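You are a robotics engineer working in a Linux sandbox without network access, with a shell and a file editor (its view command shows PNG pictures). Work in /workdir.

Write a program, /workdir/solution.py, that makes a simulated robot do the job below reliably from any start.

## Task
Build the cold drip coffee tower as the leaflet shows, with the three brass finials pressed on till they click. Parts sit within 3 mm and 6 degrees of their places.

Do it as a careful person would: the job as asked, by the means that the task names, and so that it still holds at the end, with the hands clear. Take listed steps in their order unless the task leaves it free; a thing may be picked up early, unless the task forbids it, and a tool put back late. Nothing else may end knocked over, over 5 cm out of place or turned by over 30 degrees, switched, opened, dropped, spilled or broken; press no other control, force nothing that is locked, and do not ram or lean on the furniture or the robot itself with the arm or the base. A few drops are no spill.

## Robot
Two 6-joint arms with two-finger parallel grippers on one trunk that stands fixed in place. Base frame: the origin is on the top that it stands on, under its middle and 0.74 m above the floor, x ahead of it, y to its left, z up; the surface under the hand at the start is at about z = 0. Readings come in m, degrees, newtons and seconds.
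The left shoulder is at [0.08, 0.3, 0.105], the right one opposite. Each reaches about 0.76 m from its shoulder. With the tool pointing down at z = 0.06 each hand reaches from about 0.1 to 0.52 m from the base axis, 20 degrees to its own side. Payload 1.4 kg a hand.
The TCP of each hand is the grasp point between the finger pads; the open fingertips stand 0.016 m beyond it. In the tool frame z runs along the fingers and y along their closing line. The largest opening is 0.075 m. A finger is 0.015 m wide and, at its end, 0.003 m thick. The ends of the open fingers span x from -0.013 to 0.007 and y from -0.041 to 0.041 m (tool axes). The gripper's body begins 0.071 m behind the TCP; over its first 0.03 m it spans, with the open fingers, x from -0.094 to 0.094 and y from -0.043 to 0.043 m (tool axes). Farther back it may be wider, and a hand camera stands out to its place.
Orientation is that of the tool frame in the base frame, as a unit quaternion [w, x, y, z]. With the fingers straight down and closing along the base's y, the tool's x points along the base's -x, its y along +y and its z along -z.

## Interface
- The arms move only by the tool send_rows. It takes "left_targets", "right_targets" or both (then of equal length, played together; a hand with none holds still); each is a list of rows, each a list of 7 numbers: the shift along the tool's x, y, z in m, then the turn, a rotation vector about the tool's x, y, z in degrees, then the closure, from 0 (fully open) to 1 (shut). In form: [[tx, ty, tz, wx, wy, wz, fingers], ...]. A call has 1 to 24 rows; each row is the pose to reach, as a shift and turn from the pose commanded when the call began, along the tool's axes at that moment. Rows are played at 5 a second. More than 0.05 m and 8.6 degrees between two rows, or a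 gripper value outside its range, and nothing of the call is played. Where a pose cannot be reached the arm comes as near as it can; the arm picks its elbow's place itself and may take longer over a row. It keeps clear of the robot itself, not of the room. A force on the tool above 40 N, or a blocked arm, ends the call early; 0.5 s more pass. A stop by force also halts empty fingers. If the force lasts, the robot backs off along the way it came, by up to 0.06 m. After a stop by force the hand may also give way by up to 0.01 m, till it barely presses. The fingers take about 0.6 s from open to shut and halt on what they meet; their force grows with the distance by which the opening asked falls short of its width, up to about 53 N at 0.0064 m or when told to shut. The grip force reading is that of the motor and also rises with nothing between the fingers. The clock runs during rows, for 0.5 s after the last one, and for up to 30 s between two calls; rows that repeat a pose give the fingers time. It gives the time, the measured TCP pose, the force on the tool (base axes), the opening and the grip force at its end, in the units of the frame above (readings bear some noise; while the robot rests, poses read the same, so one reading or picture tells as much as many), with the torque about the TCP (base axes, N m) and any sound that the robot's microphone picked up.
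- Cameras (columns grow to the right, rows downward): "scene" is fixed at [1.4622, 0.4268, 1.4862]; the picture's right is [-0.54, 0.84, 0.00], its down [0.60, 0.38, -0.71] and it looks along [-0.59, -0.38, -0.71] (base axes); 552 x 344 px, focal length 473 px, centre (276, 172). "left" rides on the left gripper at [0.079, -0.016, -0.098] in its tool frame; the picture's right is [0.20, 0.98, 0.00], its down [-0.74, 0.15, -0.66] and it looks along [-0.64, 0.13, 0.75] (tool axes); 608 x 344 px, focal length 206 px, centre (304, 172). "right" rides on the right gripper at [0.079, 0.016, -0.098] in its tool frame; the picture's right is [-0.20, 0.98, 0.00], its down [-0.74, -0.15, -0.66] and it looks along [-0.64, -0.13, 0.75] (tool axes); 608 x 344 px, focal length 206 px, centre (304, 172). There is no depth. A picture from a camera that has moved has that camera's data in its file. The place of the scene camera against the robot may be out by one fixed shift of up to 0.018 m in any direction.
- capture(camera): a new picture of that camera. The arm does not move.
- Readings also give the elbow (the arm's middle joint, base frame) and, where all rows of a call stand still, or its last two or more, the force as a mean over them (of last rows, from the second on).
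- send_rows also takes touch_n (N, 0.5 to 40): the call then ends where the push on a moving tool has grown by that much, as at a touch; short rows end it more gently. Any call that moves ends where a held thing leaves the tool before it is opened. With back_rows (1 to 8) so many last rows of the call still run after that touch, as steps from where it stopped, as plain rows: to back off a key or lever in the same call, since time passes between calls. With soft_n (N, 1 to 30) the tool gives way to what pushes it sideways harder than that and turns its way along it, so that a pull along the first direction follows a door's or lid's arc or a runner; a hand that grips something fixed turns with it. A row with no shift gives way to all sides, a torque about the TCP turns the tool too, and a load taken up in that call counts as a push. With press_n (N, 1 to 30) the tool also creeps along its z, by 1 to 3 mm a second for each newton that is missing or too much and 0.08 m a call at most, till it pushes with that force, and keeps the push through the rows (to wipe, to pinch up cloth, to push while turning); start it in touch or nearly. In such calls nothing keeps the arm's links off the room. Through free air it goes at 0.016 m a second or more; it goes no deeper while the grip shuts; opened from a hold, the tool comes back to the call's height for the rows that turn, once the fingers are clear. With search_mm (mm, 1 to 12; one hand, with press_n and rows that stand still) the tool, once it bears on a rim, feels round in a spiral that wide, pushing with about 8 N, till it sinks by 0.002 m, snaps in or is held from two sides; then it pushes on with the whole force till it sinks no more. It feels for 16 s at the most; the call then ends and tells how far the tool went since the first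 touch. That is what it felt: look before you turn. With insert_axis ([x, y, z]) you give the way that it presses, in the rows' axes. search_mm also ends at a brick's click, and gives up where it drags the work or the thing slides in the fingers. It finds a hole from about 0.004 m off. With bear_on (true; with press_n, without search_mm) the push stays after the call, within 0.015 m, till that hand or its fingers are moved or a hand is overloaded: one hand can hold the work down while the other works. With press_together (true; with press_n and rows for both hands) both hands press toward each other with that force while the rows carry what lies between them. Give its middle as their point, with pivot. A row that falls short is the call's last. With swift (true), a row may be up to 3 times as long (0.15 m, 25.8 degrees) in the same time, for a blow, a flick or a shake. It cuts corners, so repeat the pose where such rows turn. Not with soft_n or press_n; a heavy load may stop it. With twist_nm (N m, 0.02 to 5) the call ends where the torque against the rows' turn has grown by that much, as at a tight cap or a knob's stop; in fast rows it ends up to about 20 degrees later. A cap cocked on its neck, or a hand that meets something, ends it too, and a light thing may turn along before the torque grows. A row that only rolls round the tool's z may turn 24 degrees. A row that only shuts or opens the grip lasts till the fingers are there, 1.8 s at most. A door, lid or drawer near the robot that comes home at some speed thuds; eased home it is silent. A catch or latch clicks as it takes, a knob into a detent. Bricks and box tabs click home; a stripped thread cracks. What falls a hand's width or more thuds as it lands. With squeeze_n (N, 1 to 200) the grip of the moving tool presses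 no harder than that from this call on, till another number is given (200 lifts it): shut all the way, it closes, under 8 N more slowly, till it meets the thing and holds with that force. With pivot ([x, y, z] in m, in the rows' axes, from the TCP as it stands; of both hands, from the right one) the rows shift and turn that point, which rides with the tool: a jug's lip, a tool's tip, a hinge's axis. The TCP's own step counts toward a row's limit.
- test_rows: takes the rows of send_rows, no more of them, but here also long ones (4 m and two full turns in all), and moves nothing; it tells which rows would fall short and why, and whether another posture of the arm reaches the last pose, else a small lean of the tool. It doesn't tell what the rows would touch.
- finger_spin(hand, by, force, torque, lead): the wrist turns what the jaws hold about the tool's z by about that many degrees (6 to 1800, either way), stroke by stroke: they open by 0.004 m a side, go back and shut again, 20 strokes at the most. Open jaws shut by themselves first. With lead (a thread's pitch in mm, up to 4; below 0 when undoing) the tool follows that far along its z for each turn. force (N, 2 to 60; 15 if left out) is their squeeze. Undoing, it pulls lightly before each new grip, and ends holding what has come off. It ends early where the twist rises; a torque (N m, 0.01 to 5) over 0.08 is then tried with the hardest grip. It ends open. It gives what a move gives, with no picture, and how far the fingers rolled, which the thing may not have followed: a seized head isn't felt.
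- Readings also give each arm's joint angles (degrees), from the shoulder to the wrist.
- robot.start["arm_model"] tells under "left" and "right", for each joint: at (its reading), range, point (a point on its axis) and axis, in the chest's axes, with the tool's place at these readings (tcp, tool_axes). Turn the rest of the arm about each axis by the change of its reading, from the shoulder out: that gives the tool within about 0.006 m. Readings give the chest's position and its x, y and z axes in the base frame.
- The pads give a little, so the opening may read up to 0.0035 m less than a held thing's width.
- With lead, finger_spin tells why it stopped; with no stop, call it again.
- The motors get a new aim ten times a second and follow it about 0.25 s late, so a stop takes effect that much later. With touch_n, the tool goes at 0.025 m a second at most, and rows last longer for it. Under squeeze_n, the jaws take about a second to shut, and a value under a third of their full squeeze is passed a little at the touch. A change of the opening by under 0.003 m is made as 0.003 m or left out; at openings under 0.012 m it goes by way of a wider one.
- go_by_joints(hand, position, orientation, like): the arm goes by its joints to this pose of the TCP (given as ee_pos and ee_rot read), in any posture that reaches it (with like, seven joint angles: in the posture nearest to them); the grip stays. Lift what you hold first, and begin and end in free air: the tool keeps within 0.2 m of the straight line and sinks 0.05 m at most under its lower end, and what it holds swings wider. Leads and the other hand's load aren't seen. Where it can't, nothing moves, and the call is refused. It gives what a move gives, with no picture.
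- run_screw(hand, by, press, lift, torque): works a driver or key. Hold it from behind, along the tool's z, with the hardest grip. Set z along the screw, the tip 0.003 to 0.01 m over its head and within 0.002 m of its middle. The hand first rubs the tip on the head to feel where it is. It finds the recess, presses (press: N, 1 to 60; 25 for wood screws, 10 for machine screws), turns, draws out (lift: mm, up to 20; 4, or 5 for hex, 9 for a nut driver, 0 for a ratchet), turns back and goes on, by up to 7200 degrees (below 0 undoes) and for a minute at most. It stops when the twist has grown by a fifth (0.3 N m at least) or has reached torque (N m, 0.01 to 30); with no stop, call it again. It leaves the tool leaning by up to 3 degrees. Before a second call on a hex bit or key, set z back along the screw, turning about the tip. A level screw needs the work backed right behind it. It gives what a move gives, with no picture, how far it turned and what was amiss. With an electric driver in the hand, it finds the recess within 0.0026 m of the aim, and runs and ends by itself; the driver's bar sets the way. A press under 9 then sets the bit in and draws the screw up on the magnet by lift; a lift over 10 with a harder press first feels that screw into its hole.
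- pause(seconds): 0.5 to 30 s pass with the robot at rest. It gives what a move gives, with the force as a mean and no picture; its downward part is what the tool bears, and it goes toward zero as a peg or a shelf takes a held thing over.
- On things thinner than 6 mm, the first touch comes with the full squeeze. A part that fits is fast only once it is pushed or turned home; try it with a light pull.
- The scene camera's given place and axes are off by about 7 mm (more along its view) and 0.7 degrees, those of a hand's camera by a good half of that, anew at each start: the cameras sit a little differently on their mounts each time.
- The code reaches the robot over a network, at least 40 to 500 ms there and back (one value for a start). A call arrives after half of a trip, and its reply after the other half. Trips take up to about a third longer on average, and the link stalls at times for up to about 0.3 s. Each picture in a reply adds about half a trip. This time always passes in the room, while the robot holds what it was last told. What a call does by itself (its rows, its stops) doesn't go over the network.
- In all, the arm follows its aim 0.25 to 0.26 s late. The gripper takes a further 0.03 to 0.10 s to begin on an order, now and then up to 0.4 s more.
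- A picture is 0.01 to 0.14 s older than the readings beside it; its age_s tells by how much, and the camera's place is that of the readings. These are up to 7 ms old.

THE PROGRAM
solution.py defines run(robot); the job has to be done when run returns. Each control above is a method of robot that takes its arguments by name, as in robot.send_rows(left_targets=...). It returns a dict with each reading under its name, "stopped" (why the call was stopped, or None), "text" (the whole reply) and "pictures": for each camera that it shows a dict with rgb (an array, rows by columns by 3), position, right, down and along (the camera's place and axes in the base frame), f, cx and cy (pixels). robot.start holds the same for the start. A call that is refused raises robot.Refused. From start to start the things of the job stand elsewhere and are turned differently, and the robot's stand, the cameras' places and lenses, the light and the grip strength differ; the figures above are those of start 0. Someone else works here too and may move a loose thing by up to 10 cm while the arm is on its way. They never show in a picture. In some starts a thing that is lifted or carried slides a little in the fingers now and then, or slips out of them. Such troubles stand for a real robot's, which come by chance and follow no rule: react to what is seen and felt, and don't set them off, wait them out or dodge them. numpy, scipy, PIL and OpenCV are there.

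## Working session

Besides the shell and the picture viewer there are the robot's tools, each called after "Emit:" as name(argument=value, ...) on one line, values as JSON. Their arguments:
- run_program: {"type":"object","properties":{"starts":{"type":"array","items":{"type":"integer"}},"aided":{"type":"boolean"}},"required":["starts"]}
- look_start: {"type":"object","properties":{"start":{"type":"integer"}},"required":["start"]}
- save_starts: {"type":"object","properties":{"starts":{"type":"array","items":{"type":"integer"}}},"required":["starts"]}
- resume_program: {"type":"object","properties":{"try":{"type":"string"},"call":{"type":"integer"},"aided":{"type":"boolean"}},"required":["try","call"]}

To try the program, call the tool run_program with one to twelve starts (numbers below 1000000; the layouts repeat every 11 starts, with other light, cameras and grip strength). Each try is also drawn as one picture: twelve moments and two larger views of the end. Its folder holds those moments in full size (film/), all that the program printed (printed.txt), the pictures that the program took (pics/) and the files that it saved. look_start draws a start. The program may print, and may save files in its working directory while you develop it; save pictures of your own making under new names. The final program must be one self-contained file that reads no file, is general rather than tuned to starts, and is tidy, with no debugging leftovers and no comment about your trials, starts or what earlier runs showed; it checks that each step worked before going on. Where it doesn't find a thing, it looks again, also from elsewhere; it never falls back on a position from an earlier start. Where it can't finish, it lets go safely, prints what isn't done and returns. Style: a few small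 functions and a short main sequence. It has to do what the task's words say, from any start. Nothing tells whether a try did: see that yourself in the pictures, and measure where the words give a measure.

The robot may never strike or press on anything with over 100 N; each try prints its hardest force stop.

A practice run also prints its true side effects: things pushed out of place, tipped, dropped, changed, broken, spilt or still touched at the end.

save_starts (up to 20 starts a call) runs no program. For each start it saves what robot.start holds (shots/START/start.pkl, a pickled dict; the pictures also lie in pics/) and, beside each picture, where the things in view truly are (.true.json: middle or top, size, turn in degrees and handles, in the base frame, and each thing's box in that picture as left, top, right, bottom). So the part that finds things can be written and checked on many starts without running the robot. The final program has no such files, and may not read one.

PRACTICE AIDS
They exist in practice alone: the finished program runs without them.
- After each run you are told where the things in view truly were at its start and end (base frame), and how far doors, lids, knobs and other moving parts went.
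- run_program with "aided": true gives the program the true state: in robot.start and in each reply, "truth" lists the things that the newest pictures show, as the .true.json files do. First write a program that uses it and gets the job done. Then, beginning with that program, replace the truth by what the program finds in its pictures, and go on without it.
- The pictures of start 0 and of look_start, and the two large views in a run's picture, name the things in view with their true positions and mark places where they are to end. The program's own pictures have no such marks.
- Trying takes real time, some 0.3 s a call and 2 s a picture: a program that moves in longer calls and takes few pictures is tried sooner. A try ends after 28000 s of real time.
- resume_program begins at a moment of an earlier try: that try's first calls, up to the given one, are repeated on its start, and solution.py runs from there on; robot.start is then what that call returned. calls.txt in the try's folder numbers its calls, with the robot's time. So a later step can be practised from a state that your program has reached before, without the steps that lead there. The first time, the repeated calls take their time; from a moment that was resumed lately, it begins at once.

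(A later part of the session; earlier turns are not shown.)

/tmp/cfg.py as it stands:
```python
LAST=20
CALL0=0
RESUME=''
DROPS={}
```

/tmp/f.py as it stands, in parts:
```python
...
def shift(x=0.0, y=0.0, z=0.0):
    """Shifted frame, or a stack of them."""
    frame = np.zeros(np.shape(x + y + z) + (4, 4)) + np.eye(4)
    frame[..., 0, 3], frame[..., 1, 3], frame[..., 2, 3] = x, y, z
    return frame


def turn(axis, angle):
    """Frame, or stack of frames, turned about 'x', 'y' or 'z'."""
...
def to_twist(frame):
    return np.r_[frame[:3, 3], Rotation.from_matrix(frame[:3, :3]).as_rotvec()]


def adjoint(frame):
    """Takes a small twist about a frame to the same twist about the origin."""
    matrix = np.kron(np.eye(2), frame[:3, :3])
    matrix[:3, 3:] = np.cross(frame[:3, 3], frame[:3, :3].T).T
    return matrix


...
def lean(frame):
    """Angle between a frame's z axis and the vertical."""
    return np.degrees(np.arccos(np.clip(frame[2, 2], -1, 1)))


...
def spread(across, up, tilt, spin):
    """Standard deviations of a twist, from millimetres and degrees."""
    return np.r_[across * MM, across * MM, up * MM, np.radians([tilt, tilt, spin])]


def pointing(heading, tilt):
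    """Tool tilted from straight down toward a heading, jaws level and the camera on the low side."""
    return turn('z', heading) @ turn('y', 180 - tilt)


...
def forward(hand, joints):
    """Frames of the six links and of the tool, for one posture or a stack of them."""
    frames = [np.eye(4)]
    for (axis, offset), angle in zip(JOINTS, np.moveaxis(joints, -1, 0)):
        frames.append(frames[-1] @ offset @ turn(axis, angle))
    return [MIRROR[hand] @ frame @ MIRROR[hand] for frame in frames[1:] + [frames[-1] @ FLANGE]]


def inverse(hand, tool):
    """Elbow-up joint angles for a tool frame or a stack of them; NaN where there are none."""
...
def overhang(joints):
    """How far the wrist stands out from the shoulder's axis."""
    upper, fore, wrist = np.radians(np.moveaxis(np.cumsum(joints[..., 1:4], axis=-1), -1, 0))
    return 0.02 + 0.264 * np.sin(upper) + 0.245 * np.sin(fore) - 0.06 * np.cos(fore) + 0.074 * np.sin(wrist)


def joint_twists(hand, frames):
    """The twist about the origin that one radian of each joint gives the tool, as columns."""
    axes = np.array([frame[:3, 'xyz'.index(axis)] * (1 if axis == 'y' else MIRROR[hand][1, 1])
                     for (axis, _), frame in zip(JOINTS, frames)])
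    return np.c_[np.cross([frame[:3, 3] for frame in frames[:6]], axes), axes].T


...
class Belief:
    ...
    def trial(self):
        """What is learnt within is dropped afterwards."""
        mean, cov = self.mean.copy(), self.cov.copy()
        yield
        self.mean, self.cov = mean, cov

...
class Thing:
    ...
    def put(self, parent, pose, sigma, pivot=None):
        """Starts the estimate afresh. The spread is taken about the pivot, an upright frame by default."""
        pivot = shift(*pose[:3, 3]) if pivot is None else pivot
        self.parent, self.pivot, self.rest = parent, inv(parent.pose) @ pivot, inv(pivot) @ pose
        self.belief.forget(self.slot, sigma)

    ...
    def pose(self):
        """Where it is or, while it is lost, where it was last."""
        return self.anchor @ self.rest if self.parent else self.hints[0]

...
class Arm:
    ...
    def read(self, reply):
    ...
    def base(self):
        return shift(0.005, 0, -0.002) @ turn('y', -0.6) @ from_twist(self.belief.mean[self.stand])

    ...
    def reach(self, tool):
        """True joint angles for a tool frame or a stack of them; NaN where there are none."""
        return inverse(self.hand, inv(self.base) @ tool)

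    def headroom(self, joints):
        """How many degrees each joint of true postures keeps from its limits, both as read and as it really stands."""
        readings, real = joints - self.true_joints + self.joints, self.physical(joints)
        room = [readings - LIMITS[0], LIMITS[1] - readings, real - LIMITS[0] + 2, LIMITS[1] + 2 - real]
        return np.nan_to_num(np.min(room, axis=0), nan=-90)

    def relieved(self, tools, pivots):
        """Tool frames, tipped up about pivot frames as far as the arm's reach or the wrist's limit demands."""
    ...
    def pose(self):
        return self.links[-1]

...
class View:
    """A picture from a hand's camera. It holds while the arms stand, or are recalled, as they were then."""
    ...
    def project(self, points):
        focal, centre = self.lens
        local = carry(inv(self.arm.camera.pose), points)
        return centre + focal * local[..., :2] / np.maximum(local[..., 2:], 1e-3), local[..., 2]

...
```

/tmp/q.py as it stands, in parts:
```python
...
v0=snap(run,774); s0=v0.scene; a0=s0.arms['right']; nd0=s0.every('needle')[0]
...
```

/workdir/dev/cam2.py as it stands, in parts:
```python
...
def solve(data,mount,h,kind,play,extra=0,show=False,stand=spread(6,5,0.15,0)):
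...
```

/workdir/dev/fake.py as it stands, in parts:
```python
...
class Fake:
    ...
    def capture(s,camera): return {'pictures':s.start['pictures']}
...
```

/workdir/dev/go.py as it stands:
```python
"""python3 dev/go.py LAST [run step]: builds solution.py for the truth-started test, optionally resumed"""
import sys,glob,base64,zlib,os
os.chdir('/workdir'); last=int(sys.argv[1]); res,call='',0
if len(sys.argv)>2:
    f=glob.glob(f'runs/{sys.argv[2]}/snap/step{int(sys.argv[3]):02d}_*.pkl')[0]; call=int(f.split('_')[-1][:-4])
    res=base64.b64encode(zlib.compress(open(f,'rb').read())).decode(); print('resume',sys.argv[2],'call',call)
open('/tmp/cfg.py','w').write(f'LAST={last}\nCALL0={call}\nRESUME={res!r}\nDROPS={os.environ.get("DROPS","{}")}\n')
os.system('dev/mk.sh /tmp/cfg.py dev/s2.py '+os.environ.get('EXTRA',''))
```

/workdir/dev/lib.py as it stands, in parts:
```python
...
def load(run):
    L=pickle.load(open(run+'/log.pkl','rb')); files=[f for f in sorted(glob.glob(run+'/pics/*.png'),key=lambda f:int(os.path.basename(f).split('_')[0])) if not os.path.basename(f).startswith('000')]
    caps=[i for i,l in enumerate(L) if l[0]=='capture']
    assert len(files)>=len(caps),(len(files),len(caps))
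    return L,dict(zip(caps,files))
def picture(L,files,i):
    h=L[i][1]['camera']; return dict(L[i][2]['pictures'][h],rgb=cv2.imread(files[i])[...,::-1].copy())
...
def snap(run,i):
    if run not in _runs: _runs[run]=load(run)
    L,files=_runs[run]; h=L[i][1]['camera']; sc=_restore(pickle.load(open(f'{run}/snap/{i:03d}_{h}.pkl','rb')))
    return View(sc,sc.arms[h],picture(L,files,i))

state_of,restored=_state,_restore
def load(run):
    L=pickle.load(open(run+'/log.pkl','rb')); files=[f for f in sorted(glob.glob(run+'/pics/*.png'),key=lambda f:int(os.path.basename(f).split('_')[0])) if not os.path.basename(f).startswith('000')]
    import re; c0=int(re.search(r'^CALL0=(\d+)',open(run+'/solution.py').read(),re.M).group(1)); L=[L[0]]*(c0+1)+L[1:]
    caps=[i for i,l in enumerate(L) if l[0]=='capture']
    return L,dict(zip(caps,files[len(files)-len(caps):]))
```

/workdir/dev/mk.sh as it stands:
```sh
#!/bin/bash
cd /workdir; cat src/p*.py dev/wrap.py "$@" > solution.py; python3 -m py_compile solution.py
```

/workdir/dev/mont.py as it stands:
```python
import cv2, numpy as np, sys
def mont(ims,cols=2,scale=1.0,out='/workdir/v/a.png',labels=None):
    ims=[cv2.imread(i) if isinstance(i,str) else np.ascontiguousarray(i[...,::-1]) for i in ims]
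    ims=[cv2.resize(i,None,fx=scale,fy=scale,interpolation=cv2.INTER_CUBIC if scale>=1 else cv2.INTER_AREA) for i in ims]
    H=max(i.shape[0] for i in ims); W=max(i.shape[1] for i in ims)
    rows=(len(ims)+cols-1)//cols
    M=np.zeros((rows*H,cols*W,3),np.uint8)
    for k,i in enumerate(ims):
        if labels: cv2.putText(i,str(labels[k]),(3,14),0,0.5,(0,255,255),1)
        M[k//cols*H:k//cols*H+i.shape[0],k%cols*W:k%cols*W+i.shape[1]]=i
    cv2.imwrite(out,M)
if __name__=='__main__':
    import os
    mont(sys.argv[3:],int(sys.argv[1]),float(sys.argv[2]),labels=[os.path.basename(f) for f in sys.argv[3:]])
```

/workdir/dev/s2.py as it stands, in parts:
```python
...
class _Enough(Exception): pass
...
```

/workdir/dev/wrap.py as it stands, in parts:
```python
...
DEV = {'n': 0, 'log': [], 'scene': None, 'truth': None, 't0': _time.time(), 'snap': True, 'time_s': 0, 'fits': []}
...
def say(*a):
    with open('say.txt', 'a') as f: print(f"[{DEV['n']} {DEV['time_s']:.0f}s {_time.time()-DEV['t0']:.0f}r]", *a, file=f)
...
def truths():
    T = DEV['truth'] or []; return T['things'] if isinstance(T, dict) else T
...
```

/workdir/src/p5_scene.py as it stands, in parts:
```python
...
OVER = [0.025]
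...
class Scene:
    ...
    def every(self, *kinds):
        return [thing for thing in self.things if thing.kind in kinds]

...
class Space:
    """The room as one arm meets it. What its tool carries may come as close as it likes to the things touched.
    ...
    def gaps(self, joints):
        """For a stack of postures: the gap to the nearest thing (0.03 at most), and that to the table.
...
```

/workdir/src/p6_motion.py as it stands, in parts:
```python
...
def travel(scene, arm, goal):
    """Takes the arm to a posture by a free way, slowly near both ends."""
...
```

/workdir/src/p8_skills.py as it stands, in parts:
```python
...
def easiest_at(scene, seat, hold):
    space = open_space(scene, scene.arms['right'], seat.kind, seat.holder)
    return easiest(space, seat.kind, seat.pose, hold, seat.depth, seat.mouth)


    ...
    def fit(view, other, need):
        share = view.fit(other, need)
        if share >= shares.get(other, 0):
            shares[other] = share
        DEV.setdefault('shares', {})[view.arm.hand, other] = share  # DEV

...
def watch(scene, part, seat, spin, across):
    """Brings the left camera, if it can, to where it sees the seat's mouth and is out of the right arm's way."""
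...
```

```bash
cd /workdir && cat > /tmp/q2.py <<'EOF'
exec(open('/tmp/q.py').read().split("rows=[]")[0])
from scipy.optimize import fsolve, least_squares
D=[]
for n in (769,774,779,784,789,794,799,802,807,818,823,828,833,838,843,848,853):
    v=snap(run,n); a=v.scene.arms['right']; rgb=v.picture['rgb'].astype(float)
    m=(rgb[...,0]>1.5*rgb[...,2]+10)&(rgb[...,1]>1.3*rgb[...,2]+10)
    u0=v0.project((a.pose@knob)[None,:3])[0][0]
    yy,xx=np.nonzero(m); k=np.hypot(xx-u0[0],yy-u0[1])<22; D.append((n,a.joints,a.command,np.array([xx[k].mean(),yy[k].mean()])))
def jac(q):
    F=forward('right',q); return adjoint(shift(*-F[6][:3,3]))@joint_twists('right',F)
sh=np.r_[B[:3,3],0,0,0]
def dls(q,t,lam,w):
    W=np.diag([1,1,1,w,w,w]); J=W@jac(q); return np.degrees(J.T@np.linalg.solve(J@J.T+lam**2*np.eye(6),W@t))
def ev(name,H):
    R=np.array([c-v0.project((H(j)@inv(H(a0.joints))@a0.pose@knob)[None,:3])[0][0] for n,j,cm,c in D])
    print(name,R.std(0),R[:,0].round(0))
for lam in (1e-5,0.01,0.03):
  for w in (0.3,):
    for it in (1,2,3):
        def H6(j):
            q=j+err; goal=shift(*B[:3,3])@forward('right',q)[6]
            for _ in range(it):
                T=forward('right',q)[6]; t=np.r_[goal[:3,3]-T[:3,3],Rotation.from_matrix(goal[:3,:3]@T[:3,:3].T).as_rotvec()]
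                q=q+dls(q,t,lam,w)
            return forward('right',q)[6]
        ev(f'H6 {lam} {w} {it}',H6)
        def H7(j):
            def f(p):
                q=p-err; goal=shift(*-B[:3,3])@forward('right',q)[6]
                for _ in range(it):
                    T=forward('right',q)[6]; t=np.r_[goal[:3,3]-T[:3,3],Rotation.from_matrix(goal[:3,:3]@T[:3,:3].T).as_rotvec()]
                    q=q+dls(q,t,lam,w)
                return q-j
            return forward('right',least_squares(f,inverse('right',B@forward('right',j+err)[6])).x)[6]
        ev(f'H7 {lam} {w} {it}',H7)
EOF
python3 /tmp/q2.py
```

```text
err [ 0.8 -0.8  1.1  7.3  0.3  1.1] B [37.8 -1.3 -2.2]
H6 1e-05 0.3 1 [11.6  6.8] [-7. -2.  1.  3. 15. 11. 13. 11. 18. 35. 11. 25. 23. 25. 24. 23. 31.]
H7 1e-05 0.3 1 [8.  0.9] [  6.  -2.  -5. -17. -16. -18. -19. -18. -20. -21. -18. -22. -22. -22. -23. -22. -23.]
H6 1e-05 0.3 2 [4.9 1.3] [ -0.  -2.  -5. -17. -13. -15. -14. -14. -15. -11. -16. -15. -15. -15. -16. -15. -14.]
H7 1e-05 0.3 2 [6.8 1.7] [  5.  -2.  -5. -16. -14. -17. -17. -17. -19. -18. -15. -19. -19. -19. -20. -18. -20.]
H6 1e-05 0.3 3 [6.3 1.7] [  4.  -2.  -5. -17. -14. -17. -16. -15. -17. -17. -15. -18. -18. -17. -19. -17. -18.]
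H7 1e-05 0.3 3 [5.4 1.4] [  4.  -2.  -5. -12. -11. -13. -14. -14. -14. -13. -14. -15. -15. -15. -16. -16. -16.]
H6 0.01 0.3 1 [8.8 3.5] [-8. -2. -1. -1.  9.  5.  7.  5. 10. 25.  6. 17. 15. 17. 16. 16. 22.]
H7 0.01 0.3 1 [7.8 0.9] [  5.  -2.  -5. -16. -16. -18. -19. -18. -20. -21. -18. -22. -21. -22. -23. -22. -23.]
H6 0.01 0.3 2 [5.3 1.2] [  2.  -2.  -5. -16. -13. -16. -14. -14. -15. -13. -14. -15. -15. -15. -16. -15. -15.]
H7 0.01 0.3 2 [6.7 1.3] [  5.  -2.  -5. -15. -14. -17. -17. -16. -18. -18. -15. -18. -18. -19. -20. -18. -19.]
H6 0.01 0.3 3 [6.  1.5] [  2.  -2.  -5. -17. -14. -17. -16. -15. -17. -17. -15. -18. -18. -18. -19. -17. -18.]
H7 0.01 0.3 3 [5.5 1.4] [  4.  -2.  -5. -13. -11. -14. -14. -14. -15. -14. -14. -15. -15. -15. -16. -16. -16.]
H6 0.03 0.3 1 [3.2 1.4] [ -2.  -2.  -5. -13.  -9. -12. -11. -12. -11.  -7. -12. -10. -10. -10. -11. -10.  -9.]
H7 0.03 0.3 1 [7.  0.8] [  4.  -2.  -5. -15. -14. -17. -17. -17. -18. -19. -16. -19. -19. -20. -21. -20. -21.]
H6 0.03 0.3 2 [6.2 0.7] [  1.  -2.  -5. -16. -14. -16. -16. -16. -17. -18. -16. -19. -19. -18. -20. -18. -19.]
H7 0.03 0.3 2 [6.1 0.5] [  4.  -2.  -5. -14. -13. -15. -15. -15. -16. -16. -15. -17. -17. -17. -18. -18. -18.]
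H6 0.03 0.3 3 [5.9 1.1] [  1.  -2.  -5. -17. -14. -17. -16. -16. -17. -17. -15. -18. -18. -18. -19. -17. -18.]
H7 0.03 0.3 3 [5.7 0.6] [  3.  -2.  -5. -13. -12. -14. -15. -15. -15. -15. -14. -16. -16. -16. -17. -16. -17.]
```

```bash
cd /workdir && ls runs/037_start78/film runs/036_start78/film; cat > /tmp/q3.py <<'EOF'
exec(open('/workdir/dev/lib.py').read())
import json
run='runs/037_start78'
L,files=load(run)
st=pickle.load(open('runs/036_start78/log.pkl','rb'))[0][2]['pictures']['scene']
ims=[]
for f in sorted(glob.glob(run+'/film/*.png')):
    t=float(f.split('_')[-1][:-5])
    if not 1195<t<1400: continue
    i=min(range(744,len(L)),key=lambda i:abs(L[i][2].get('time_s',0)-t))
    while 'right_joint angles' not in L[i][2]: i-=1
    j=np.array(L[i][2]['right_joint angles'])[[0,1,3,4,5,6]]
    im=cv2.imread(f); S=2; k=im.shape[1]/552; im=cv2.resize(im,None,fx=S,fy=S,interpolation=cv2.INTER_CUBIC)
    R=np.array([st['right'],st['down'],st['along']]); 
    def pr(P): c=(P-st['position'])@R.T; return ((c[:,:2]/c[:,2:]*st['f']+[st['cx'],st['cy']])*k*S).astype(int)
    err=np.array([0.8,-0.8,1.1,7.3,0.3,1.1]); B=shift(0.0378,-0.001,-0.002)
    for col,F in (((0,0,255),[B@x for x in forward('right',j+err)]),((0,255,0),forward('right',inverse('right',B@forward('right',j+err)[6])))):
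        cv2.polylines(im,[pr(np.array([x[:3,3] for x in F]))],False,col,1,cv2.LINE_AA)
    print(f,i,j,im.shape); ims.append(im[:int(230*k*S),int(150*k*S):int(380*k*S),::-1])
mont(ims[:3],3)
EOF
python3 /tmp/q3.py
```

```text
runs/036_start78/film:
00_0s.png
01_43s.png
02_119s.png
03_175s.png
04_249s.png
05_349s.png
06_433s.png
07_602s.png
08_831s.png
09_1025s.png
10_1206s.png
11_1325s.png

runs/037_start78/film:
00_0s.png
01_43s.png
02_119s.png
03_175s.png
04_249s.png
05_349s.png
06_542s.png
07_748s.png
08_972s.png
09_1142s.png
10_1336s.png
11_1453s.png
runs/037_start78/film/10_1336s.png 892 [ 57.3 -36.7  76.5  33.7 142.3 -12.4] (800, 1280, 3)
```

View /workdir/v/a.png

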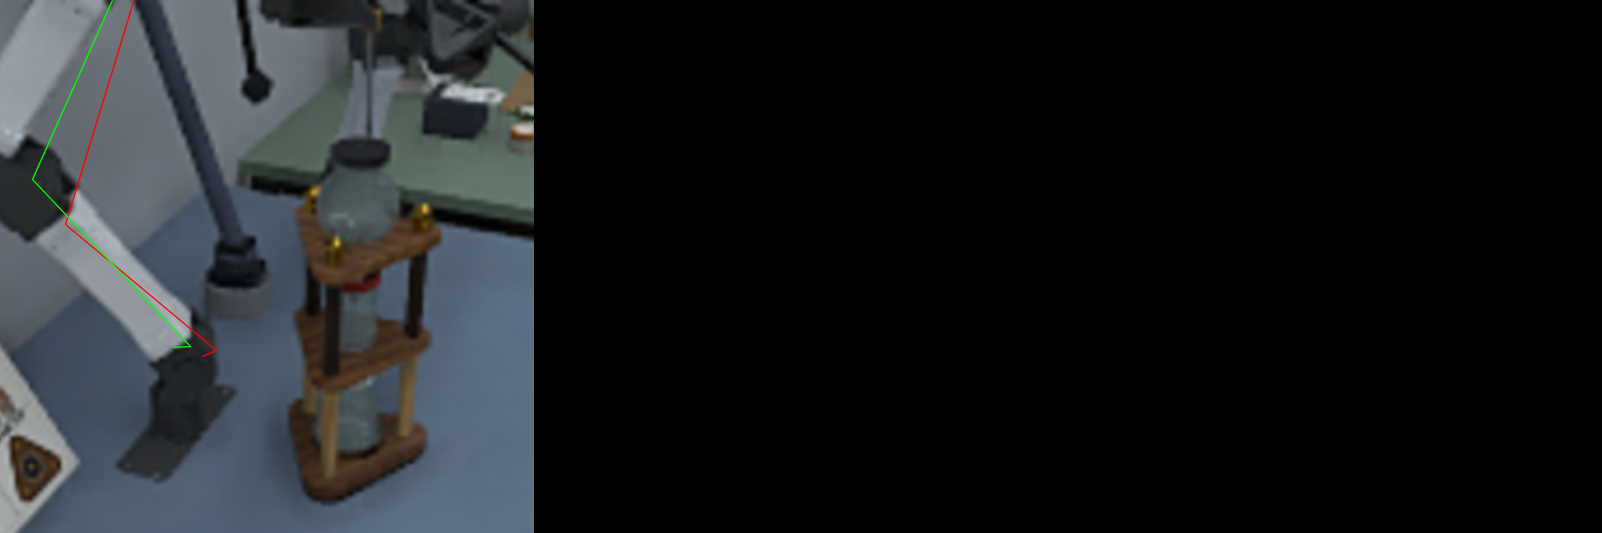

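```bash
cd /workdir && cat > /tmp/q4.py <<'EOF'
exec(open('/workdir/dev/lib.py').read())
np.set_printoptions(precision=1,suppress=True,linewidth=200)
run='runs/037_start78'
v0=snap(run,774); s0=v0.scene; a0=s0.arms['right']
for n in (769,774,779,784,789,802,807,823,843):
    vv=snap(run,n); a=vv.scene.arms['right']
    T0=a0.base@forward('right',a.joints+a0.true_joints-a0.joints)[6]
    sc=restored(state_of(s0)); v=View(sc,sc.arms['left'],vv.picture); best=[]
    f=sc.every('rack')[0]; f.shape=a0.fingers.shape; f.kind='fingers'
    sc.arms['right'].fingers.parent=None; sc.arms['right'].fingers.hints=[shift(5,5,5)]; sc.every('needle')[0].parent=None
    sc.belief.cov*=1e-6
    for dz in (0,-0.006,-0.012,-0.018):
        for dp in (-8,-4,0,4):
            with sc.belief.trial():
                f.put(sc.belief,shift(z=dz)@T0@turn('y',dp),spread(3,3,2,2))
                sh=View(sc,sc.arms['left'],vv.picture).fit(f,need=0.2)
                best.append((sh,(f.pose[:3,3]-T0[:3,3])*1000,np.degrees(to_twist(inv(T0)@f.pose)[3:]),180-lean(f.pose)))
    best.sort(key=lambda b:-np.nan_to_num(b[0]))
    print(n,'tilt pred %.1f'%(180-lean(T0)),' | '.join('%.2f %s %s %.1f'%b for b in best[:3]))
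EOF
python3 /tmp/q4.py
```

```text
769 tilt pred 84.0 0.11 [  0.   0. -18.] [-0. -4.  0.] 88.0 | 0.10 [  0.   0. -12.] [-0. -8.  0.] 92.0 | 0.05 [  0.   0. -18.] [-0. -8.  0.] 92.0
774 tilt pred 84.6 0.73 [-1.3  1.7 -1.3] [ 0.7 -4.5 -2. ] 89.1 | 0.69 [-2.3  1.9  1.3] [ 0.3 -6.9 -1.8] 91.6 | 0.68 [ -1.5   2.9 -11.2] [0.4 5.2 1.7] 79.5
779 tilt pred 86.3 0.67 [ -0.6   3.4 -10.7] [ 2.9  3.3 -3.1] 83.1 | 0.60 [-2.2  1.1 -8.2] [ 0.4  1.5 -1.7] 84.8 | 0.59 [-1.8  1.2 -7.7] [-0.1  0.3 -1.2] 86.0
784 tilt pred 90.4 0.58 [ -5.4   3.1 -20.3] [-2.6  4.4 -3.9] 86.1 | 0.57 [-1.9  3.   0.3] [ 0.5 -8.9  0.8] 99.2 | 0.56 [ -4.9   3.4 -15.1] [-1.  -0.8 -2.6] 91.3
789 tilt pred 91.0 0.79 [ -3.9   3.2 -16.2] [-1.2  3.8 -3.5] 87.1 | 0.68 [ -4.2   3.2 -16.2] [-0.1  3.9 -3.9] 87.0 | 0.61 [ -3.4   3.8 -16.7] [-0.5  4.4 -4.4] 86.5
802 tilt pred 91.0 0.70 [ -4.3   2.2 -17.1] [ 0.3  4.2 -1.6] 86.8 | 0.65 [ -3.9   2.8 -17.7] [ 0.2  4.9 -2.3] 86.1 | 0.61 [ -3.3   3.2 -18.3] [-0.3  4.1 -3.8] 86.9
807 tilt pred 91.8 0.48 [ -1.2   0.5 -10.6] [1.6 4.9 3.2] 86.9 | 0.45 [  0.5  -1.7 -14. ] [-0.6 -1.2 -1.2] 93.0 | 0.43 [  1.5  -2.6 -17.1] [-0.5  1.4 -1.8] 90.4
823 tilt pred 90.8 0.65 [ -3.1   0.7 -16.9] [-0.1  4.4 -2.8] 86.4 | 0.62 [-3.6  1.7 -9.8] [-0.4 -3.9 -1.6] 94.7 | 0.62 [ -3.3   0.3 -16.4] [ 0.1  3.5 -2.5] 87.3
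843 tilt pred 92.4 0.57 [ -4.    2.7 -19.7] [ 0.1  1.1 -3.1] 91.4 | 0.55 [ -3.9   2.9 -20. ] [-0.1  1.7 -2.5] 90.8 | 0.52 [ -4.4   3.6 -16.7] [ 0.2 -3.1 -3.1] 95.5
```

```bash
cd /workdir && cat > /tmp/ex1.py <<'EOF'

def place(scene, part, seat):
    arm=scene.worker; OVER[0]=0.005; rng=np.random.default_rng(1); DEV['snap']=False; rows=[]
    spin=easiest_at(scene, seat, inv(part.pose) @ scene.worker.pose)[1]
    up=seat.pose@shift(z=seat.depth+0.05)@spin; hold=inv(part.pose)@arm.pose
    travel(scene,arm,arm.reach(arm.relieved(up@hold,up))); watch(scene,part,seat,spin,seat.mouth - arm.camera.pose[:3, 3])
    def note():
        got=None
        for cam in ('right','left','scene'):
            r=scene.robot.capture(camera=cam); T=[t for t in truths() if t['name']=='drip needle']
            if T: got=T[0]; break
        rows.append((arm.joints,arm.command,r['right_ee_pos'],r['right_ee_rot'],got)); _pickle.dump(rows,open('rows.pkl','wb'))
        say(cam,arm.joints,(arm.command-arm.joints).round(1),got and (1000*(got['centre']-part.middle)).round(1))
    note(); centre=up[:3,3]+[0,0,0.113]
    for n in range(70):
        while True:
            far=n>=45
            p=centre+(rng.uniform((-0.1,-0.35,-0.2),(0.2,-0.15,0)) if far else rng.uniform((-0.005,-0.02,0.0),(0.04,0.02,0.015)))
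            tool=shift(*p)@pointing(rng.uniform(-90,60),rng.uniform(20 if far else 78,95))
            j=arm.reach(tool)
            if np.isnan(j).any() or arm.headroom(j).min()<3 or overhang(j)<0.028 or abs(j[5])>60: continue
            if not far and j[4]<(125 if n<32 else 20): continue
            g,h=Space(scene,arm).gaps(j[None])
            if g[0]>0.022 and h[0]>0.15: break
        try: travel(scene,arm,j)
        except Trouble as e: say('T',e)
        note()
    raise _Enough()
EOF
EXTRA=/tmp/ex1.py python3 dev/go.py 20 036_start78 19
```

```text
resume 036_start78 call 743
```

Emit:
resume_program(try="036_start78", call=743, aided=true)

```text
start 78: the program ran to its end; ended at 1193 s after 24 calls; force stops 0; side effects: tower needle is still touched; picture: runs/038_start78/film.png
truly, at the start (base frame, m): tower base middle [0.219, -0.272, 0.012], turned 81.0 degrees; drip dish middle [0.428, -0.171, 0.008], turned 99.0 degrees; small carafe middle [0.303, -0.104, 0.044], turned 74.0 degrees; white funnel middle [0.204, -0.096, 0.012], turned 115.0 degrees; pale post middle [0.241, -0.617, 0.091], turned 99.0 degrees; dark post middle [0.249, -0.667, 0.091], turned 99.0 degrees; pale post middle [0.191, -0.625, 0.091], turned 99.0 degrees; dark post middle [0.199, -0.675, 0.091], turned 99.0 degrees; pale post middle [0.142, -0.633, 0.091], turned 99.0 degrees; dark post middle [0.15, -0.683, 0.091], turned 99.0 degrees; tower shelf middle [0.403, -0.516, 0.006], turned 101.0 degrees; tower shelf middle [0.165, -0.475, 0.006], turned 93.0 degrees; coffee cylinder middle [0.436, 0.003, 0.048], turned 103.0 degrees; steel filter middle [0.335, 0.007, 0.031], turned 76.0 degrees; red spreader middle [0.189, 0.018, 0.01],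 turned 89.0 degrees; water globe middle [0.397, 0.11, 0.049], turned 104.0 degrees
truly, at the end (base frame, m): tower base middle [0.254, -0.26, 0.012], turned 61.0 degrees; drip dish middle [0.268, -0.267, 0.027], turned 90.0 degrees; small carafe middle [0.266, -0.267, 0.066], turned 47.0 degrees; white funnel middle [0.267, -0.267, 0.114], turned 73.0 degrees; pale post middle [0.27, -0.336, 0.093], turned 92.0 degrees; dark post middle [0.27, -0.336, 0.23], turned -119.0 degrees; pale post middle [0.209, -0.235, 0.093], turned 165.0 degrees; dark post middle [0.327, -0.233, 0.23], turned -119.0 degrees; pale post middle [0.326, -0.233, 0.093], turned -104.0 degrees; dark post middle [0.209, -0.234, 0.23], turned -103.0 degrees; tower shelf middle [0.269, -0.285, 0.282], turned -179.0 degrees; tower shelf middle [0.254, -0.26, 0.155], turned 61.0 degrees; coffee cylinder middle [0.268, -0.268, 0.189], turned 75.0 degrees; steel filter middle [0.269, -0.269, 0.196], turned 48.0 degrees; red spreader middle [0.267, -0.268, 0.239], turned 30.0 degrees; water globe middle [0.269, -0.269, 0.321], turned 61.0 degrees
CRASH KeyError('right_ee_pos')
cpu 3 real 26
```

```bash
cd /workdir && sed -i "s/r\['right_ee_pos'\],r\['right_ee_rot'\]/arm.reply['right_ee_pos'],arm.reply['right_ee_rot']/" /tmp/ex1.py && EXTRA=/tmp/ex1.py python3 dev/go.py 20 036_start78 19
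```

```text
resume 036_start78 call 743
```

Emit:
resume_program(try="036_start78", call=743, aided=true)

```text
start 78: the program ran to its end; ended at 1400 s after 302 calls; force stops 0; side effects: tower needle is still touched; picture: runs/039_start78/film.png
truly, at the start (base frame, m): tower base middle [0.219, -0.272, 0.012], turned 81.0 degrees; drip dish middle [0.428, -0.171, 0.008], turned 99.0 degrees; small carafe middle [0.303, -0.104, 0.044], turned 74.0 degrees; white funnel middle [0.204, -0.096, 0.012], turned 115.0 degrees; pale post middle [0.241, -0.617, 0.091], turned 99.0 degrees; dark post middle [0.249, -0.667, 0.091], turned 99.0 degrees; pale post middle [0.191, -0.625, 0.091], turned 99.0 degrees; dark post middle [0.199, -0.675, 0.091], turned 99.0 degrees; pale post middle [0.142, -0.633, 0.091], turned 99.0 degrees; dark post middle [0.15, -0.683, 0.091], turned 99.0 degrees; tower shelf middle [0.403, -0.516, 0.006], turned 101.0 degrees; tower shelf middle [0.165, -0.475, 0.006], turned 93.0 degrees; coffee cylinder middle [0.436, 0.003, 0.048], turned 103.0 degrees; steel filter middle [0.335, 0.007, 0.031], turned 76.0 degrees; red spreader middle [0.189, 0.018, 0.01], turned 89.0 degrees; water globe middle [0.397, 0.11, 0.049], turned 104.0 degrees
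truly, at the end (base frame, m): tower base middle [0.254, -0.26, 0.012], turned 61.0 degrees; drip dish middle [0.268, -0.267, 0.027], turned 90.0 degrees; small carafe middle [0.266, -0.267, 0.066], turned 47.0 degrees; white funnel middle [0.267, -0.267, 0.114], turned 73.0 degrees; pale post middle [0.27, -0.336, 0.093], turned 92.0 degrees; dark post middle [0.27, -0.336, 0.23], turned -119.0 degrees; pale post middle [0.209, -0.235, 0.093], turned 165.0 degrees; dark post middle [0.327, -0.233, 0.23], turned -119.0 degrees; pale post middle [0.326, -0.233, 0.093], turned -104.0 degrees; dark post middle [0.209, -0.234, 0.23], turned -103.0 degrees; tower shelf middle [0.269, -0.285, 0.282], turned -179.0 degrees; tower shelf middle [0.254, -0.26, 0.155], turned 61.0 degrees; coffee cylinder middle [0.268, -0.268, 0.189], turned 75.0 degrees; steel filter middle [0.269, -0.269, 0.196], turned 48.0 degrees; red spreader middle [0.267, -0.268, 0.239], turned 30.0 degrees; water globe middle [0.269, -0.269, 0.321], turned 61.0 degrees
needle: stopped in row 9 (right hand): the arm was blocked; the commanded pose is now the measured one
enough
cpu 6 real 181
```

```bash
cd /workdir && tail -n +8 runs/039_start78/say.txt | cut -c1-150 | sed 's/^\[[0-9 sr]*\] //'
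```

```text
scene [ 80.7 -16.7  31.   81.3 169.4  18. ] [-4.9  0.4 -1.8 -0.9 -5.1 -0.5] None
scene [ 49.5 -23.3  52.8  49.4 138.7  -8.1] [-3.2  0.9 -2.7  3.  -2.8  3.4] None
STOPPED stopped in row 4 (right hand): the arm was blocked; the commanded pose is now the measured one
T stopped in row 4 (right hand): the arm was blocked; the commanded pose is now the measured one
scene [ 64.7 -27.6  57.4  47.7 155.2 -10.4] [0. 0. 0. 0. 0. 0.] None
scene [ 43.2 -10.8  23.8  75.  124.8   1.5] [ 1.4 -2.6  4.3 -3.5  2.3 -2.1] None
scene [ 47.9 -13.4  38.5  64.6 149.6   3.6] [ 0.9 -1.4  2.5 -2.8  2.8 -1.4] None
scene [ 45.4 -16.4  40.   63.  138.5  -0.1] [-0.1 -1.6  2.7 -2.6  0.7 -0.9] None
scene [ 60.4 -19.7  47.7  54.  155.4  -3.9] [-0.5 -0.6 -0.2  0.2  0.6 -0.3] None
scene [ 67.  -13.6  40.   63.1 163.6   5.1] [-0.2 -1.4  3.7 -4.3  1.4 -2.9] None
scene [ 64.3 -23.3  59.8  39.1 163.4 -11.3] [-0.6 -1.3  1.6 -2.1  0.5 -0.3] None
scene [ 53.7 -17.3  42.3  60.3 141.5   0.7] [ 0.  -1.2  3.  -3.7  0.9 -2.7] None
scene [ 54.5 -12.9  31.9  67.  144.9  -0.1] [ 1.  -2.1  4.3 -3.6  1.8 -1.3] None
scene [ 48.3 -20.4  52.9  48.4 141.2  -4.1] [ 0.5 -1.   1.7 -2.3  2.1 -1.1] None
scene [ 56.  -15.9  50.6  42.5 162.7  -7.2] [-0.4 -1.7  3.4 -3.5  0.7 -2.3] None
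scene [ 44.7 -13.9  38.3  64.2 145.6   3.4] [-0.3 -1.3  3.4 -3.9  0.6 -2.5] None
scene [ 50.4 -17.5  41.4  60.3 142.5  -1.7] [-0.2 -0.9  1.3 -0.8  0.2 -0.4] None
scene [ 53.   -2.3  23.4  74.9 157.6   9. ] [ 0.3 -4.6  7.8 -6.5  1.8 -2. ] None
scene [ 59.8 -11.1  37.   58.8 156.5  -0.5] [ 0.1 -1.5  2.4 -1.6  1.  -0.8] None
scene [ 40.8  -9.3  27.4  69.  129.9   0.4] [ 0.4 -1.6  3.  -3.   1.4 -1. ] None
scene [ 53.2 -24.8  57.6  46.7 138.6  -5.6] [-0.  -0.7  1.3 -1.6  0.8 -0.5] None
scene [ 69.7 -27.5  60.2  39.3 156.2 -13.7] [ 0.2 -0.7  0.3 -0.4  1.1  0. ] None
scene [ 53.2  -8.4  33.   66.8 161.1   6.6] [ 0.4 -1.4  3.6 -4.   2.5 -2.4] None
scene [ 69.5 -26.1  61.9  37.  159.8 -13.3] [-0.5 -1.   0.6 -0.8  0.  -0. ] None
scene [ 73.6 -26.2  54.7  46.9 159.   -8.7] [-0.4 -0.7  1.   0.5  0.1 -0.5] None
STOPPED stopped in row 6 (right hand): the arm was blocked; the commanded pose is now the measured one
T stopped in row 6 (right hand): the arm was blocked; the commanded pose is now the measured one
scene [ 49.8 -23.2  54.6  52.6 142.7  -1.4] [0. 0. 0. 0. 0. 0.] None
scene [ 55.2  -8.4  32.6  60.8 157.7  -0.5] [ 0.1  0.2 -0.7  2.3 -0.2  1.8] None
scene [ 57.  -26.6  60.5  41.1 143.4  -9.8] [-2.3  0.4 -1.5  3.4 -2.9  2.8] None
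scene [ 58.4 -11.4  27.9  73.3 145.6   2.7] [-2.2  0.4 -1.   0.4 -2.9  0.2] None
scene [ 66.6 -25.4  57.   44.7 151.5 -11. ] [-1.8  0.6 -3.6  5.6 -2.3  4.8] None
scene [ 54.6 -16.4  37.9  64.7 149.5   1.2] [-1.4  0.6 -0.3  1.  -1.7 -0.1] None
scene [ 51.4 -16.9  46.7  50.5 146.3  -5.2] [-0.7 -0.4  0.3  1.4 -0.9  1.8] None
scene [ 35.2 -10.7  28.7  68.6 128.8  -0.7] [-2.  -0.9  1.9 -1.3 -2.9  0.4] None
scene [ 56.  -25.1  62.1  37.1 153.1 -11.1] [-1.5  0.4 -2.5  5.7 -2.   3.8] None
scene [ 57.8  -8.2  35.2  60.9 161.3   1.8] [-0.5  1.2 -3.   3.2 -0.8  2. ] None
scene [ 33.7 -17.   36.9  67.  119.6  -1.4] [-4.3 -0.3  0.2  0.2 -5.8  0.6] None
scene [-13.9 -16.2  40.5  60.9  52.   -3. ] [ 0.1  0.7 -0.9  0.7 -0.2 -0.7] None
scene [ 52.8 -24.   54.   47.5 148.9  -7.2] [-2.3  0.2 -1.3  4.3 -3.4  2.6] None
scene [ 58.  -12.9  42.6  58.3 156.4   1.5] [-0.3  0.5 -2.   1.7 -0.1  1. ] None
scene [-19.2 -25.1  56.8  47.8  53.1   0.8] [ 0.7  0.3 -0.3  0.4  0.4 -0.8] None
scene [ -0.9 -13.5  28.6  70.4  72.   -2.9] [-2.8  0.9 -0.6  0.6 -4.2 -0.4] None
scene [ 59.5 -13.9  36.7  62.9 158.6   0. ] [-0.6  0.7 -1.9  3.2 -1.3  2.1] None
scene [ 38.2 -17.6  42.   58.7 132.4  -3.2] [-2.2  0.3 -0.9  1.2 -3.   1.1] None
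scene [-24.6 -17.6  41.3  60.6  45.6  -2.2] [ 0.2 -0.   0.5 -0.1 -0.3 -0.8] None
scene [-10.4 -21.   47.1  58.1  65.4  -2.4] [-1.  -0.1  0.3 -0.1 -2.2 -0.1] None
scene [-36.5 -12.1  35.7  61.3  27.7  -3.4] [ 0.3  1.7 -2.9  3.  -0.3 -1.9] None
scene [ 44.  -17.7  43.2  57.6 138.1  -2.8] [-2.7  0.3 -1.2  2.3 -3.8  1.3] None
scene [-38.  -15.5  37.8  61.7  30.   -2.2] [ 0.7  0.6 -0.7  1.3  0.5 -1.6] None
scene [-67.1 -32.4 106.2  27.8  30.6 -17.7] [-0.   0.7 -0.9  1.7 -0.4 -2.5] None
scene [-47.2  -2.1  38.2  63.4 114.3   6. ] [ 1.2 -0.8  2.2 -2.3  0.7 -1. ] None
scene [-60.3  -6.4  32.   67.4  53.8  -6.9] [ 0.9 -0.1  0.7 -0.6 -0.1 -1.4] None
scene [-44.9 -21.6 104.6   2.4  94.6  -1.2] [-0.2 -0.1  0.3 -1.  -1.2 -0.8] None
scene [-36.9   5.9  42.8  81.   67.4 -23.9] [ 0.6  0.2  0.3  0.2  0.1 -1.3] None
scene [-18.1 -36.8  87.   35.3 118.5  -1.2] [-0.8  0.1  0.  -0.6 -1.5 -0.2] None
scene [-24.  -22.6  84.5  31.4 131.3   5.8] [-0.1 -0.1  0.5 -1.  -0.4 -1. ] None
scene [-22.8  -5.2  61.5  23.7 150.3  -3.6] [ 0.2 -0.5  1.5 -1.9 -0.6 -1.1] None
scene [-53.2  14.9  51.6  65.5  23.6 -48.7] [ 0.3  1.  -1.7  2.2 -0.1 -2.3] None
scene [-44.3 -19.3  52.   50.5  90.   -1.5] [ 0.1  0.   0.3 -1.  -0.6 -0.7] None
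scene [-12.  -25.3  67.5  80.7 144.   33.1] [-0.9 -0.6  1.4 -2.2 -1.  -2.5] None
scene [-61.4 -19.4  61.6  72.9  95.2   2.9] [ 0.6 -0.1  0.6 -1.4  0.5 -1.3] None
scene [-78.6 -18.1  62.8  46.8  32.9  -7.9] [ 1.2  0.9 -1.7  1.6  0.3 -2.5] None
scene [-29.3 -39.5  89.6  62.7 131.6  19.4] [-1.1 -0.4  0.7 -1.  -1.2 -1.6] None
scene [-81.9 -30.3  94.7  12.7  24.3   3.9] [ 0.4  0.9 -1.4  1.7 -0.7 -2.3] None
scene [-53.8   3.5  28.9  75.   33.9 -22.1] [ 0.5  1.2 -1.9  2.2 -0.1 -2.2] None
scene [-52.9 -42.9  89.   34.4  88.8  -1.1] [-0.3  0.2 -0.2 -0.9 -0.8 -1. ] None
scene [ -3.9 -21.4  48.1  81.9 148.5  20.1] [-2.7 -0.4  1.3 -2.4 -3.8 -2.5] None
scene [-51.2  -5.7  75.8  32.9  65.8  -9.8] [ 0.1  0.1  0.5 -0.9 -0.5 -1.2] None
scene [-85.3 -32.7  95.7  14.9  33.9   3. ] [ 0.4  0.6 -1.2  1.9 -0.5 -2.5] None
scene [-64.4  -2.2  87.7 -13.9  28.2   8.3] [ 0.3  0.5 -1.2  1.9 -1.1 -2.3] None
scene [-31.1   7.2  27.4  59.8  72.5  -4.7] [ 0.5 -1.1  2.3 -1.2 -0.2 -1.2] None
scene [-32.6 -32.   82.7  38.7 126.    2.2] [-0.5 -0.4  1.1 -1.9 -1.1 -1. ] None
scene [-17.6 -22.1 102.9   0.  111.5  -2.2] [ 0.4 -0.5  1.  -0.9 -0.9 -0.8] None
scene [-59.2 -10.9  65.5  55.2  23.3 -25.8] [ 0.4  0.5 -1.2  1.8 -0.  -2.7] None
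```

```bash
cd /workdir; ls; ls src /tmp/src_bak11; diff -r src /tmp/src_bak11; ls runs | tail -20
```

```text
__pycache__
dev
pics
runs
say.txt
shots
solution.py
src
start0
v
/tmp/src_bak11:
p1_frames.py
p2_shapes.py
p3_belief.py
p4_vision.py
p5_scene.py
p6_motion.py
p7_finding.py
p8_skills.py
p9_main.py

src:
p1_frames.py
p2_shapes.py
p3_belief.py
p4_vision.py
p5_scene.py
p6_motion.py
p7_finding.py
p8_skills.py
p9_main.py
diff -r src/p5_scene.py /tmp/src_bak11/p5_scene.py
3d2
< OVER = [0.025]
86c85
<         gap = np.minimum(np.minimum(overhang(real), overhang(joints)) - OVER[0], 0.03)
---
>         gap = np.minimum(np.minimum(overhang(real), overhang(joints)) - 0.025, 0.03)
diff -r src/p6_motion.py /tmp/src_bak11/p6_motion.py
72,84d71
< def bringing(arm, thing, goal):
<     """The tool frame that takes the fingers or their load to a goal near by.
< 
<     The needle goes in with the wrist close to the shoulder's axis, so it is let turn as spares the joints a swing.
<     """
<     goals = goal @ turn('z', np.arange(-12, 12, 0.1) if thing.kind == 'needle' and SWING[0] else [0])
<     tools = arm.relieved(goals @ inv(thing.pose) @ arm.pose, goals)
<     return tools[np.nan_to_num(norm((arm.reach(tools) - arm.true_joints)[:, [0, 4]], axis=1), nan=360).argmin()]
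< 
< 
< SWING = [1]
< 
< 
88,89c75,77
<         tool = bringing(arm, thing, goal)
<         rest = apart(thing.pose, tool @ inv(arm.pose) @ thing.pose)
---
>         hold = inv(thing.pose) @ arm.pose
>         tool = arm.relieved(goal @ hold, goal)
>         rest = apart(thing.pose, tool @ inv(hold))
diff -r src/p8_skills.py /tmp/src_bak11/p8_skills.py
364c364,365
<         glide(scene, arm, bringing(arm, part, seat.pose @ shift(z=height - 0.0015) @ aim), 0.003)
---
>         goal = seat.pose @ shift(z=height - 0.0015) @ aim
>         glide(scene, arm, arm.relieved(goal @ inv(part.pose) @ arm.pose, goal), 0.003)
032_start50
033_start50
034_start50
035_start53
035_start54
035_start55
035_start56
035_start57
035_start58
035_start59
035_start60
036_start63
036_start64
036_start67
036_start69
036_start75
036_start78
037_start78
038_start78
039_start78
```

```bash
cd /workdir; mkdir -p /tmp/src_exp12 && cp src/* /tmp/src_exp12/; cp /tmp/src_bak11/* src/; python3 dev/final.py; wc solution.py; cp solution.py /tmp/final_v2.py; python3 -c "import ast;ast.parse(open('solution.py').read())"; head -60 solution.py
```

```text
unused top set()
unused attrs set() set()
1933 lines; over 130: [] over 120: 0
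 1932 12149 98477 solution.py
"""Builds the cold drip coffee tower with the right hand while the left hand's camera looks on.

The parts are known by their shapes. Their outlines are fitted to the hand cameras' pictures, and one
Kalman filter keeps the places of all parts together with the errors of the arms and cameras.
Lengths are in metres and angles in degrees unless a name or comment says otherwise.
"""
import collections
import contextlib
import functools
import itertools

import cv2
import numpy as np
from numpy.linalg import inv, norm
from scipy.spatial import ConvexHull
from scipy.spatial.transform import Rotation

MM = 0.001
RANDOM = np.random.default_rng(0)


class Trouble(Exception):
    """A step did not work."""


class Unreachable(Trouble):
    """The arm cannot get there, and has not moved."""


# ---------------------------------------------------------------- frames

def shift(x=0.0, y=0.0, z=0.0):
    """Shifted frame, or a stack of them."""
    frame = np.zeros(np.shape(x + y + z) + (4, 4)) + np.eye(4)
    frame[..., 0, 3], frame[..., 1, 3], frame[..., 2, 3] = x, y, z
    return frame


def turn(axis, angle):
    """Frame, or stack of frames, turned about 'x', 'y' or 'z'."""
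    i, j = {'x': (1, 2), 'y': (2, 0), 'z': (0, 1)}[axis]
    frame = np.zeros(np.shape(angle) + (4, 4)) + np.eye(4)
    frame[..., i, i] = frame[..., j, j] = np.cos(np.radians(angle))
    frame[..., j, i] = np.sin(np.radians(angle))
    frame[..., i, j] = -frame[..., j, i]
    return frame


def from_twist(twist):
    """Frame of a shift and a rotation vector in radians."""
    frame = shift(*twist[:3])
    frame[:3, :3] = cv2.Rodrigues(np.array(twist[3:], float))[0]
    return frame


def to_twist(frame):
    return np.r_[frame[:3, 3], Rotation.from_matrix(frame[:3, :3]).as_rotvec()]


def adjoint(frame):
```

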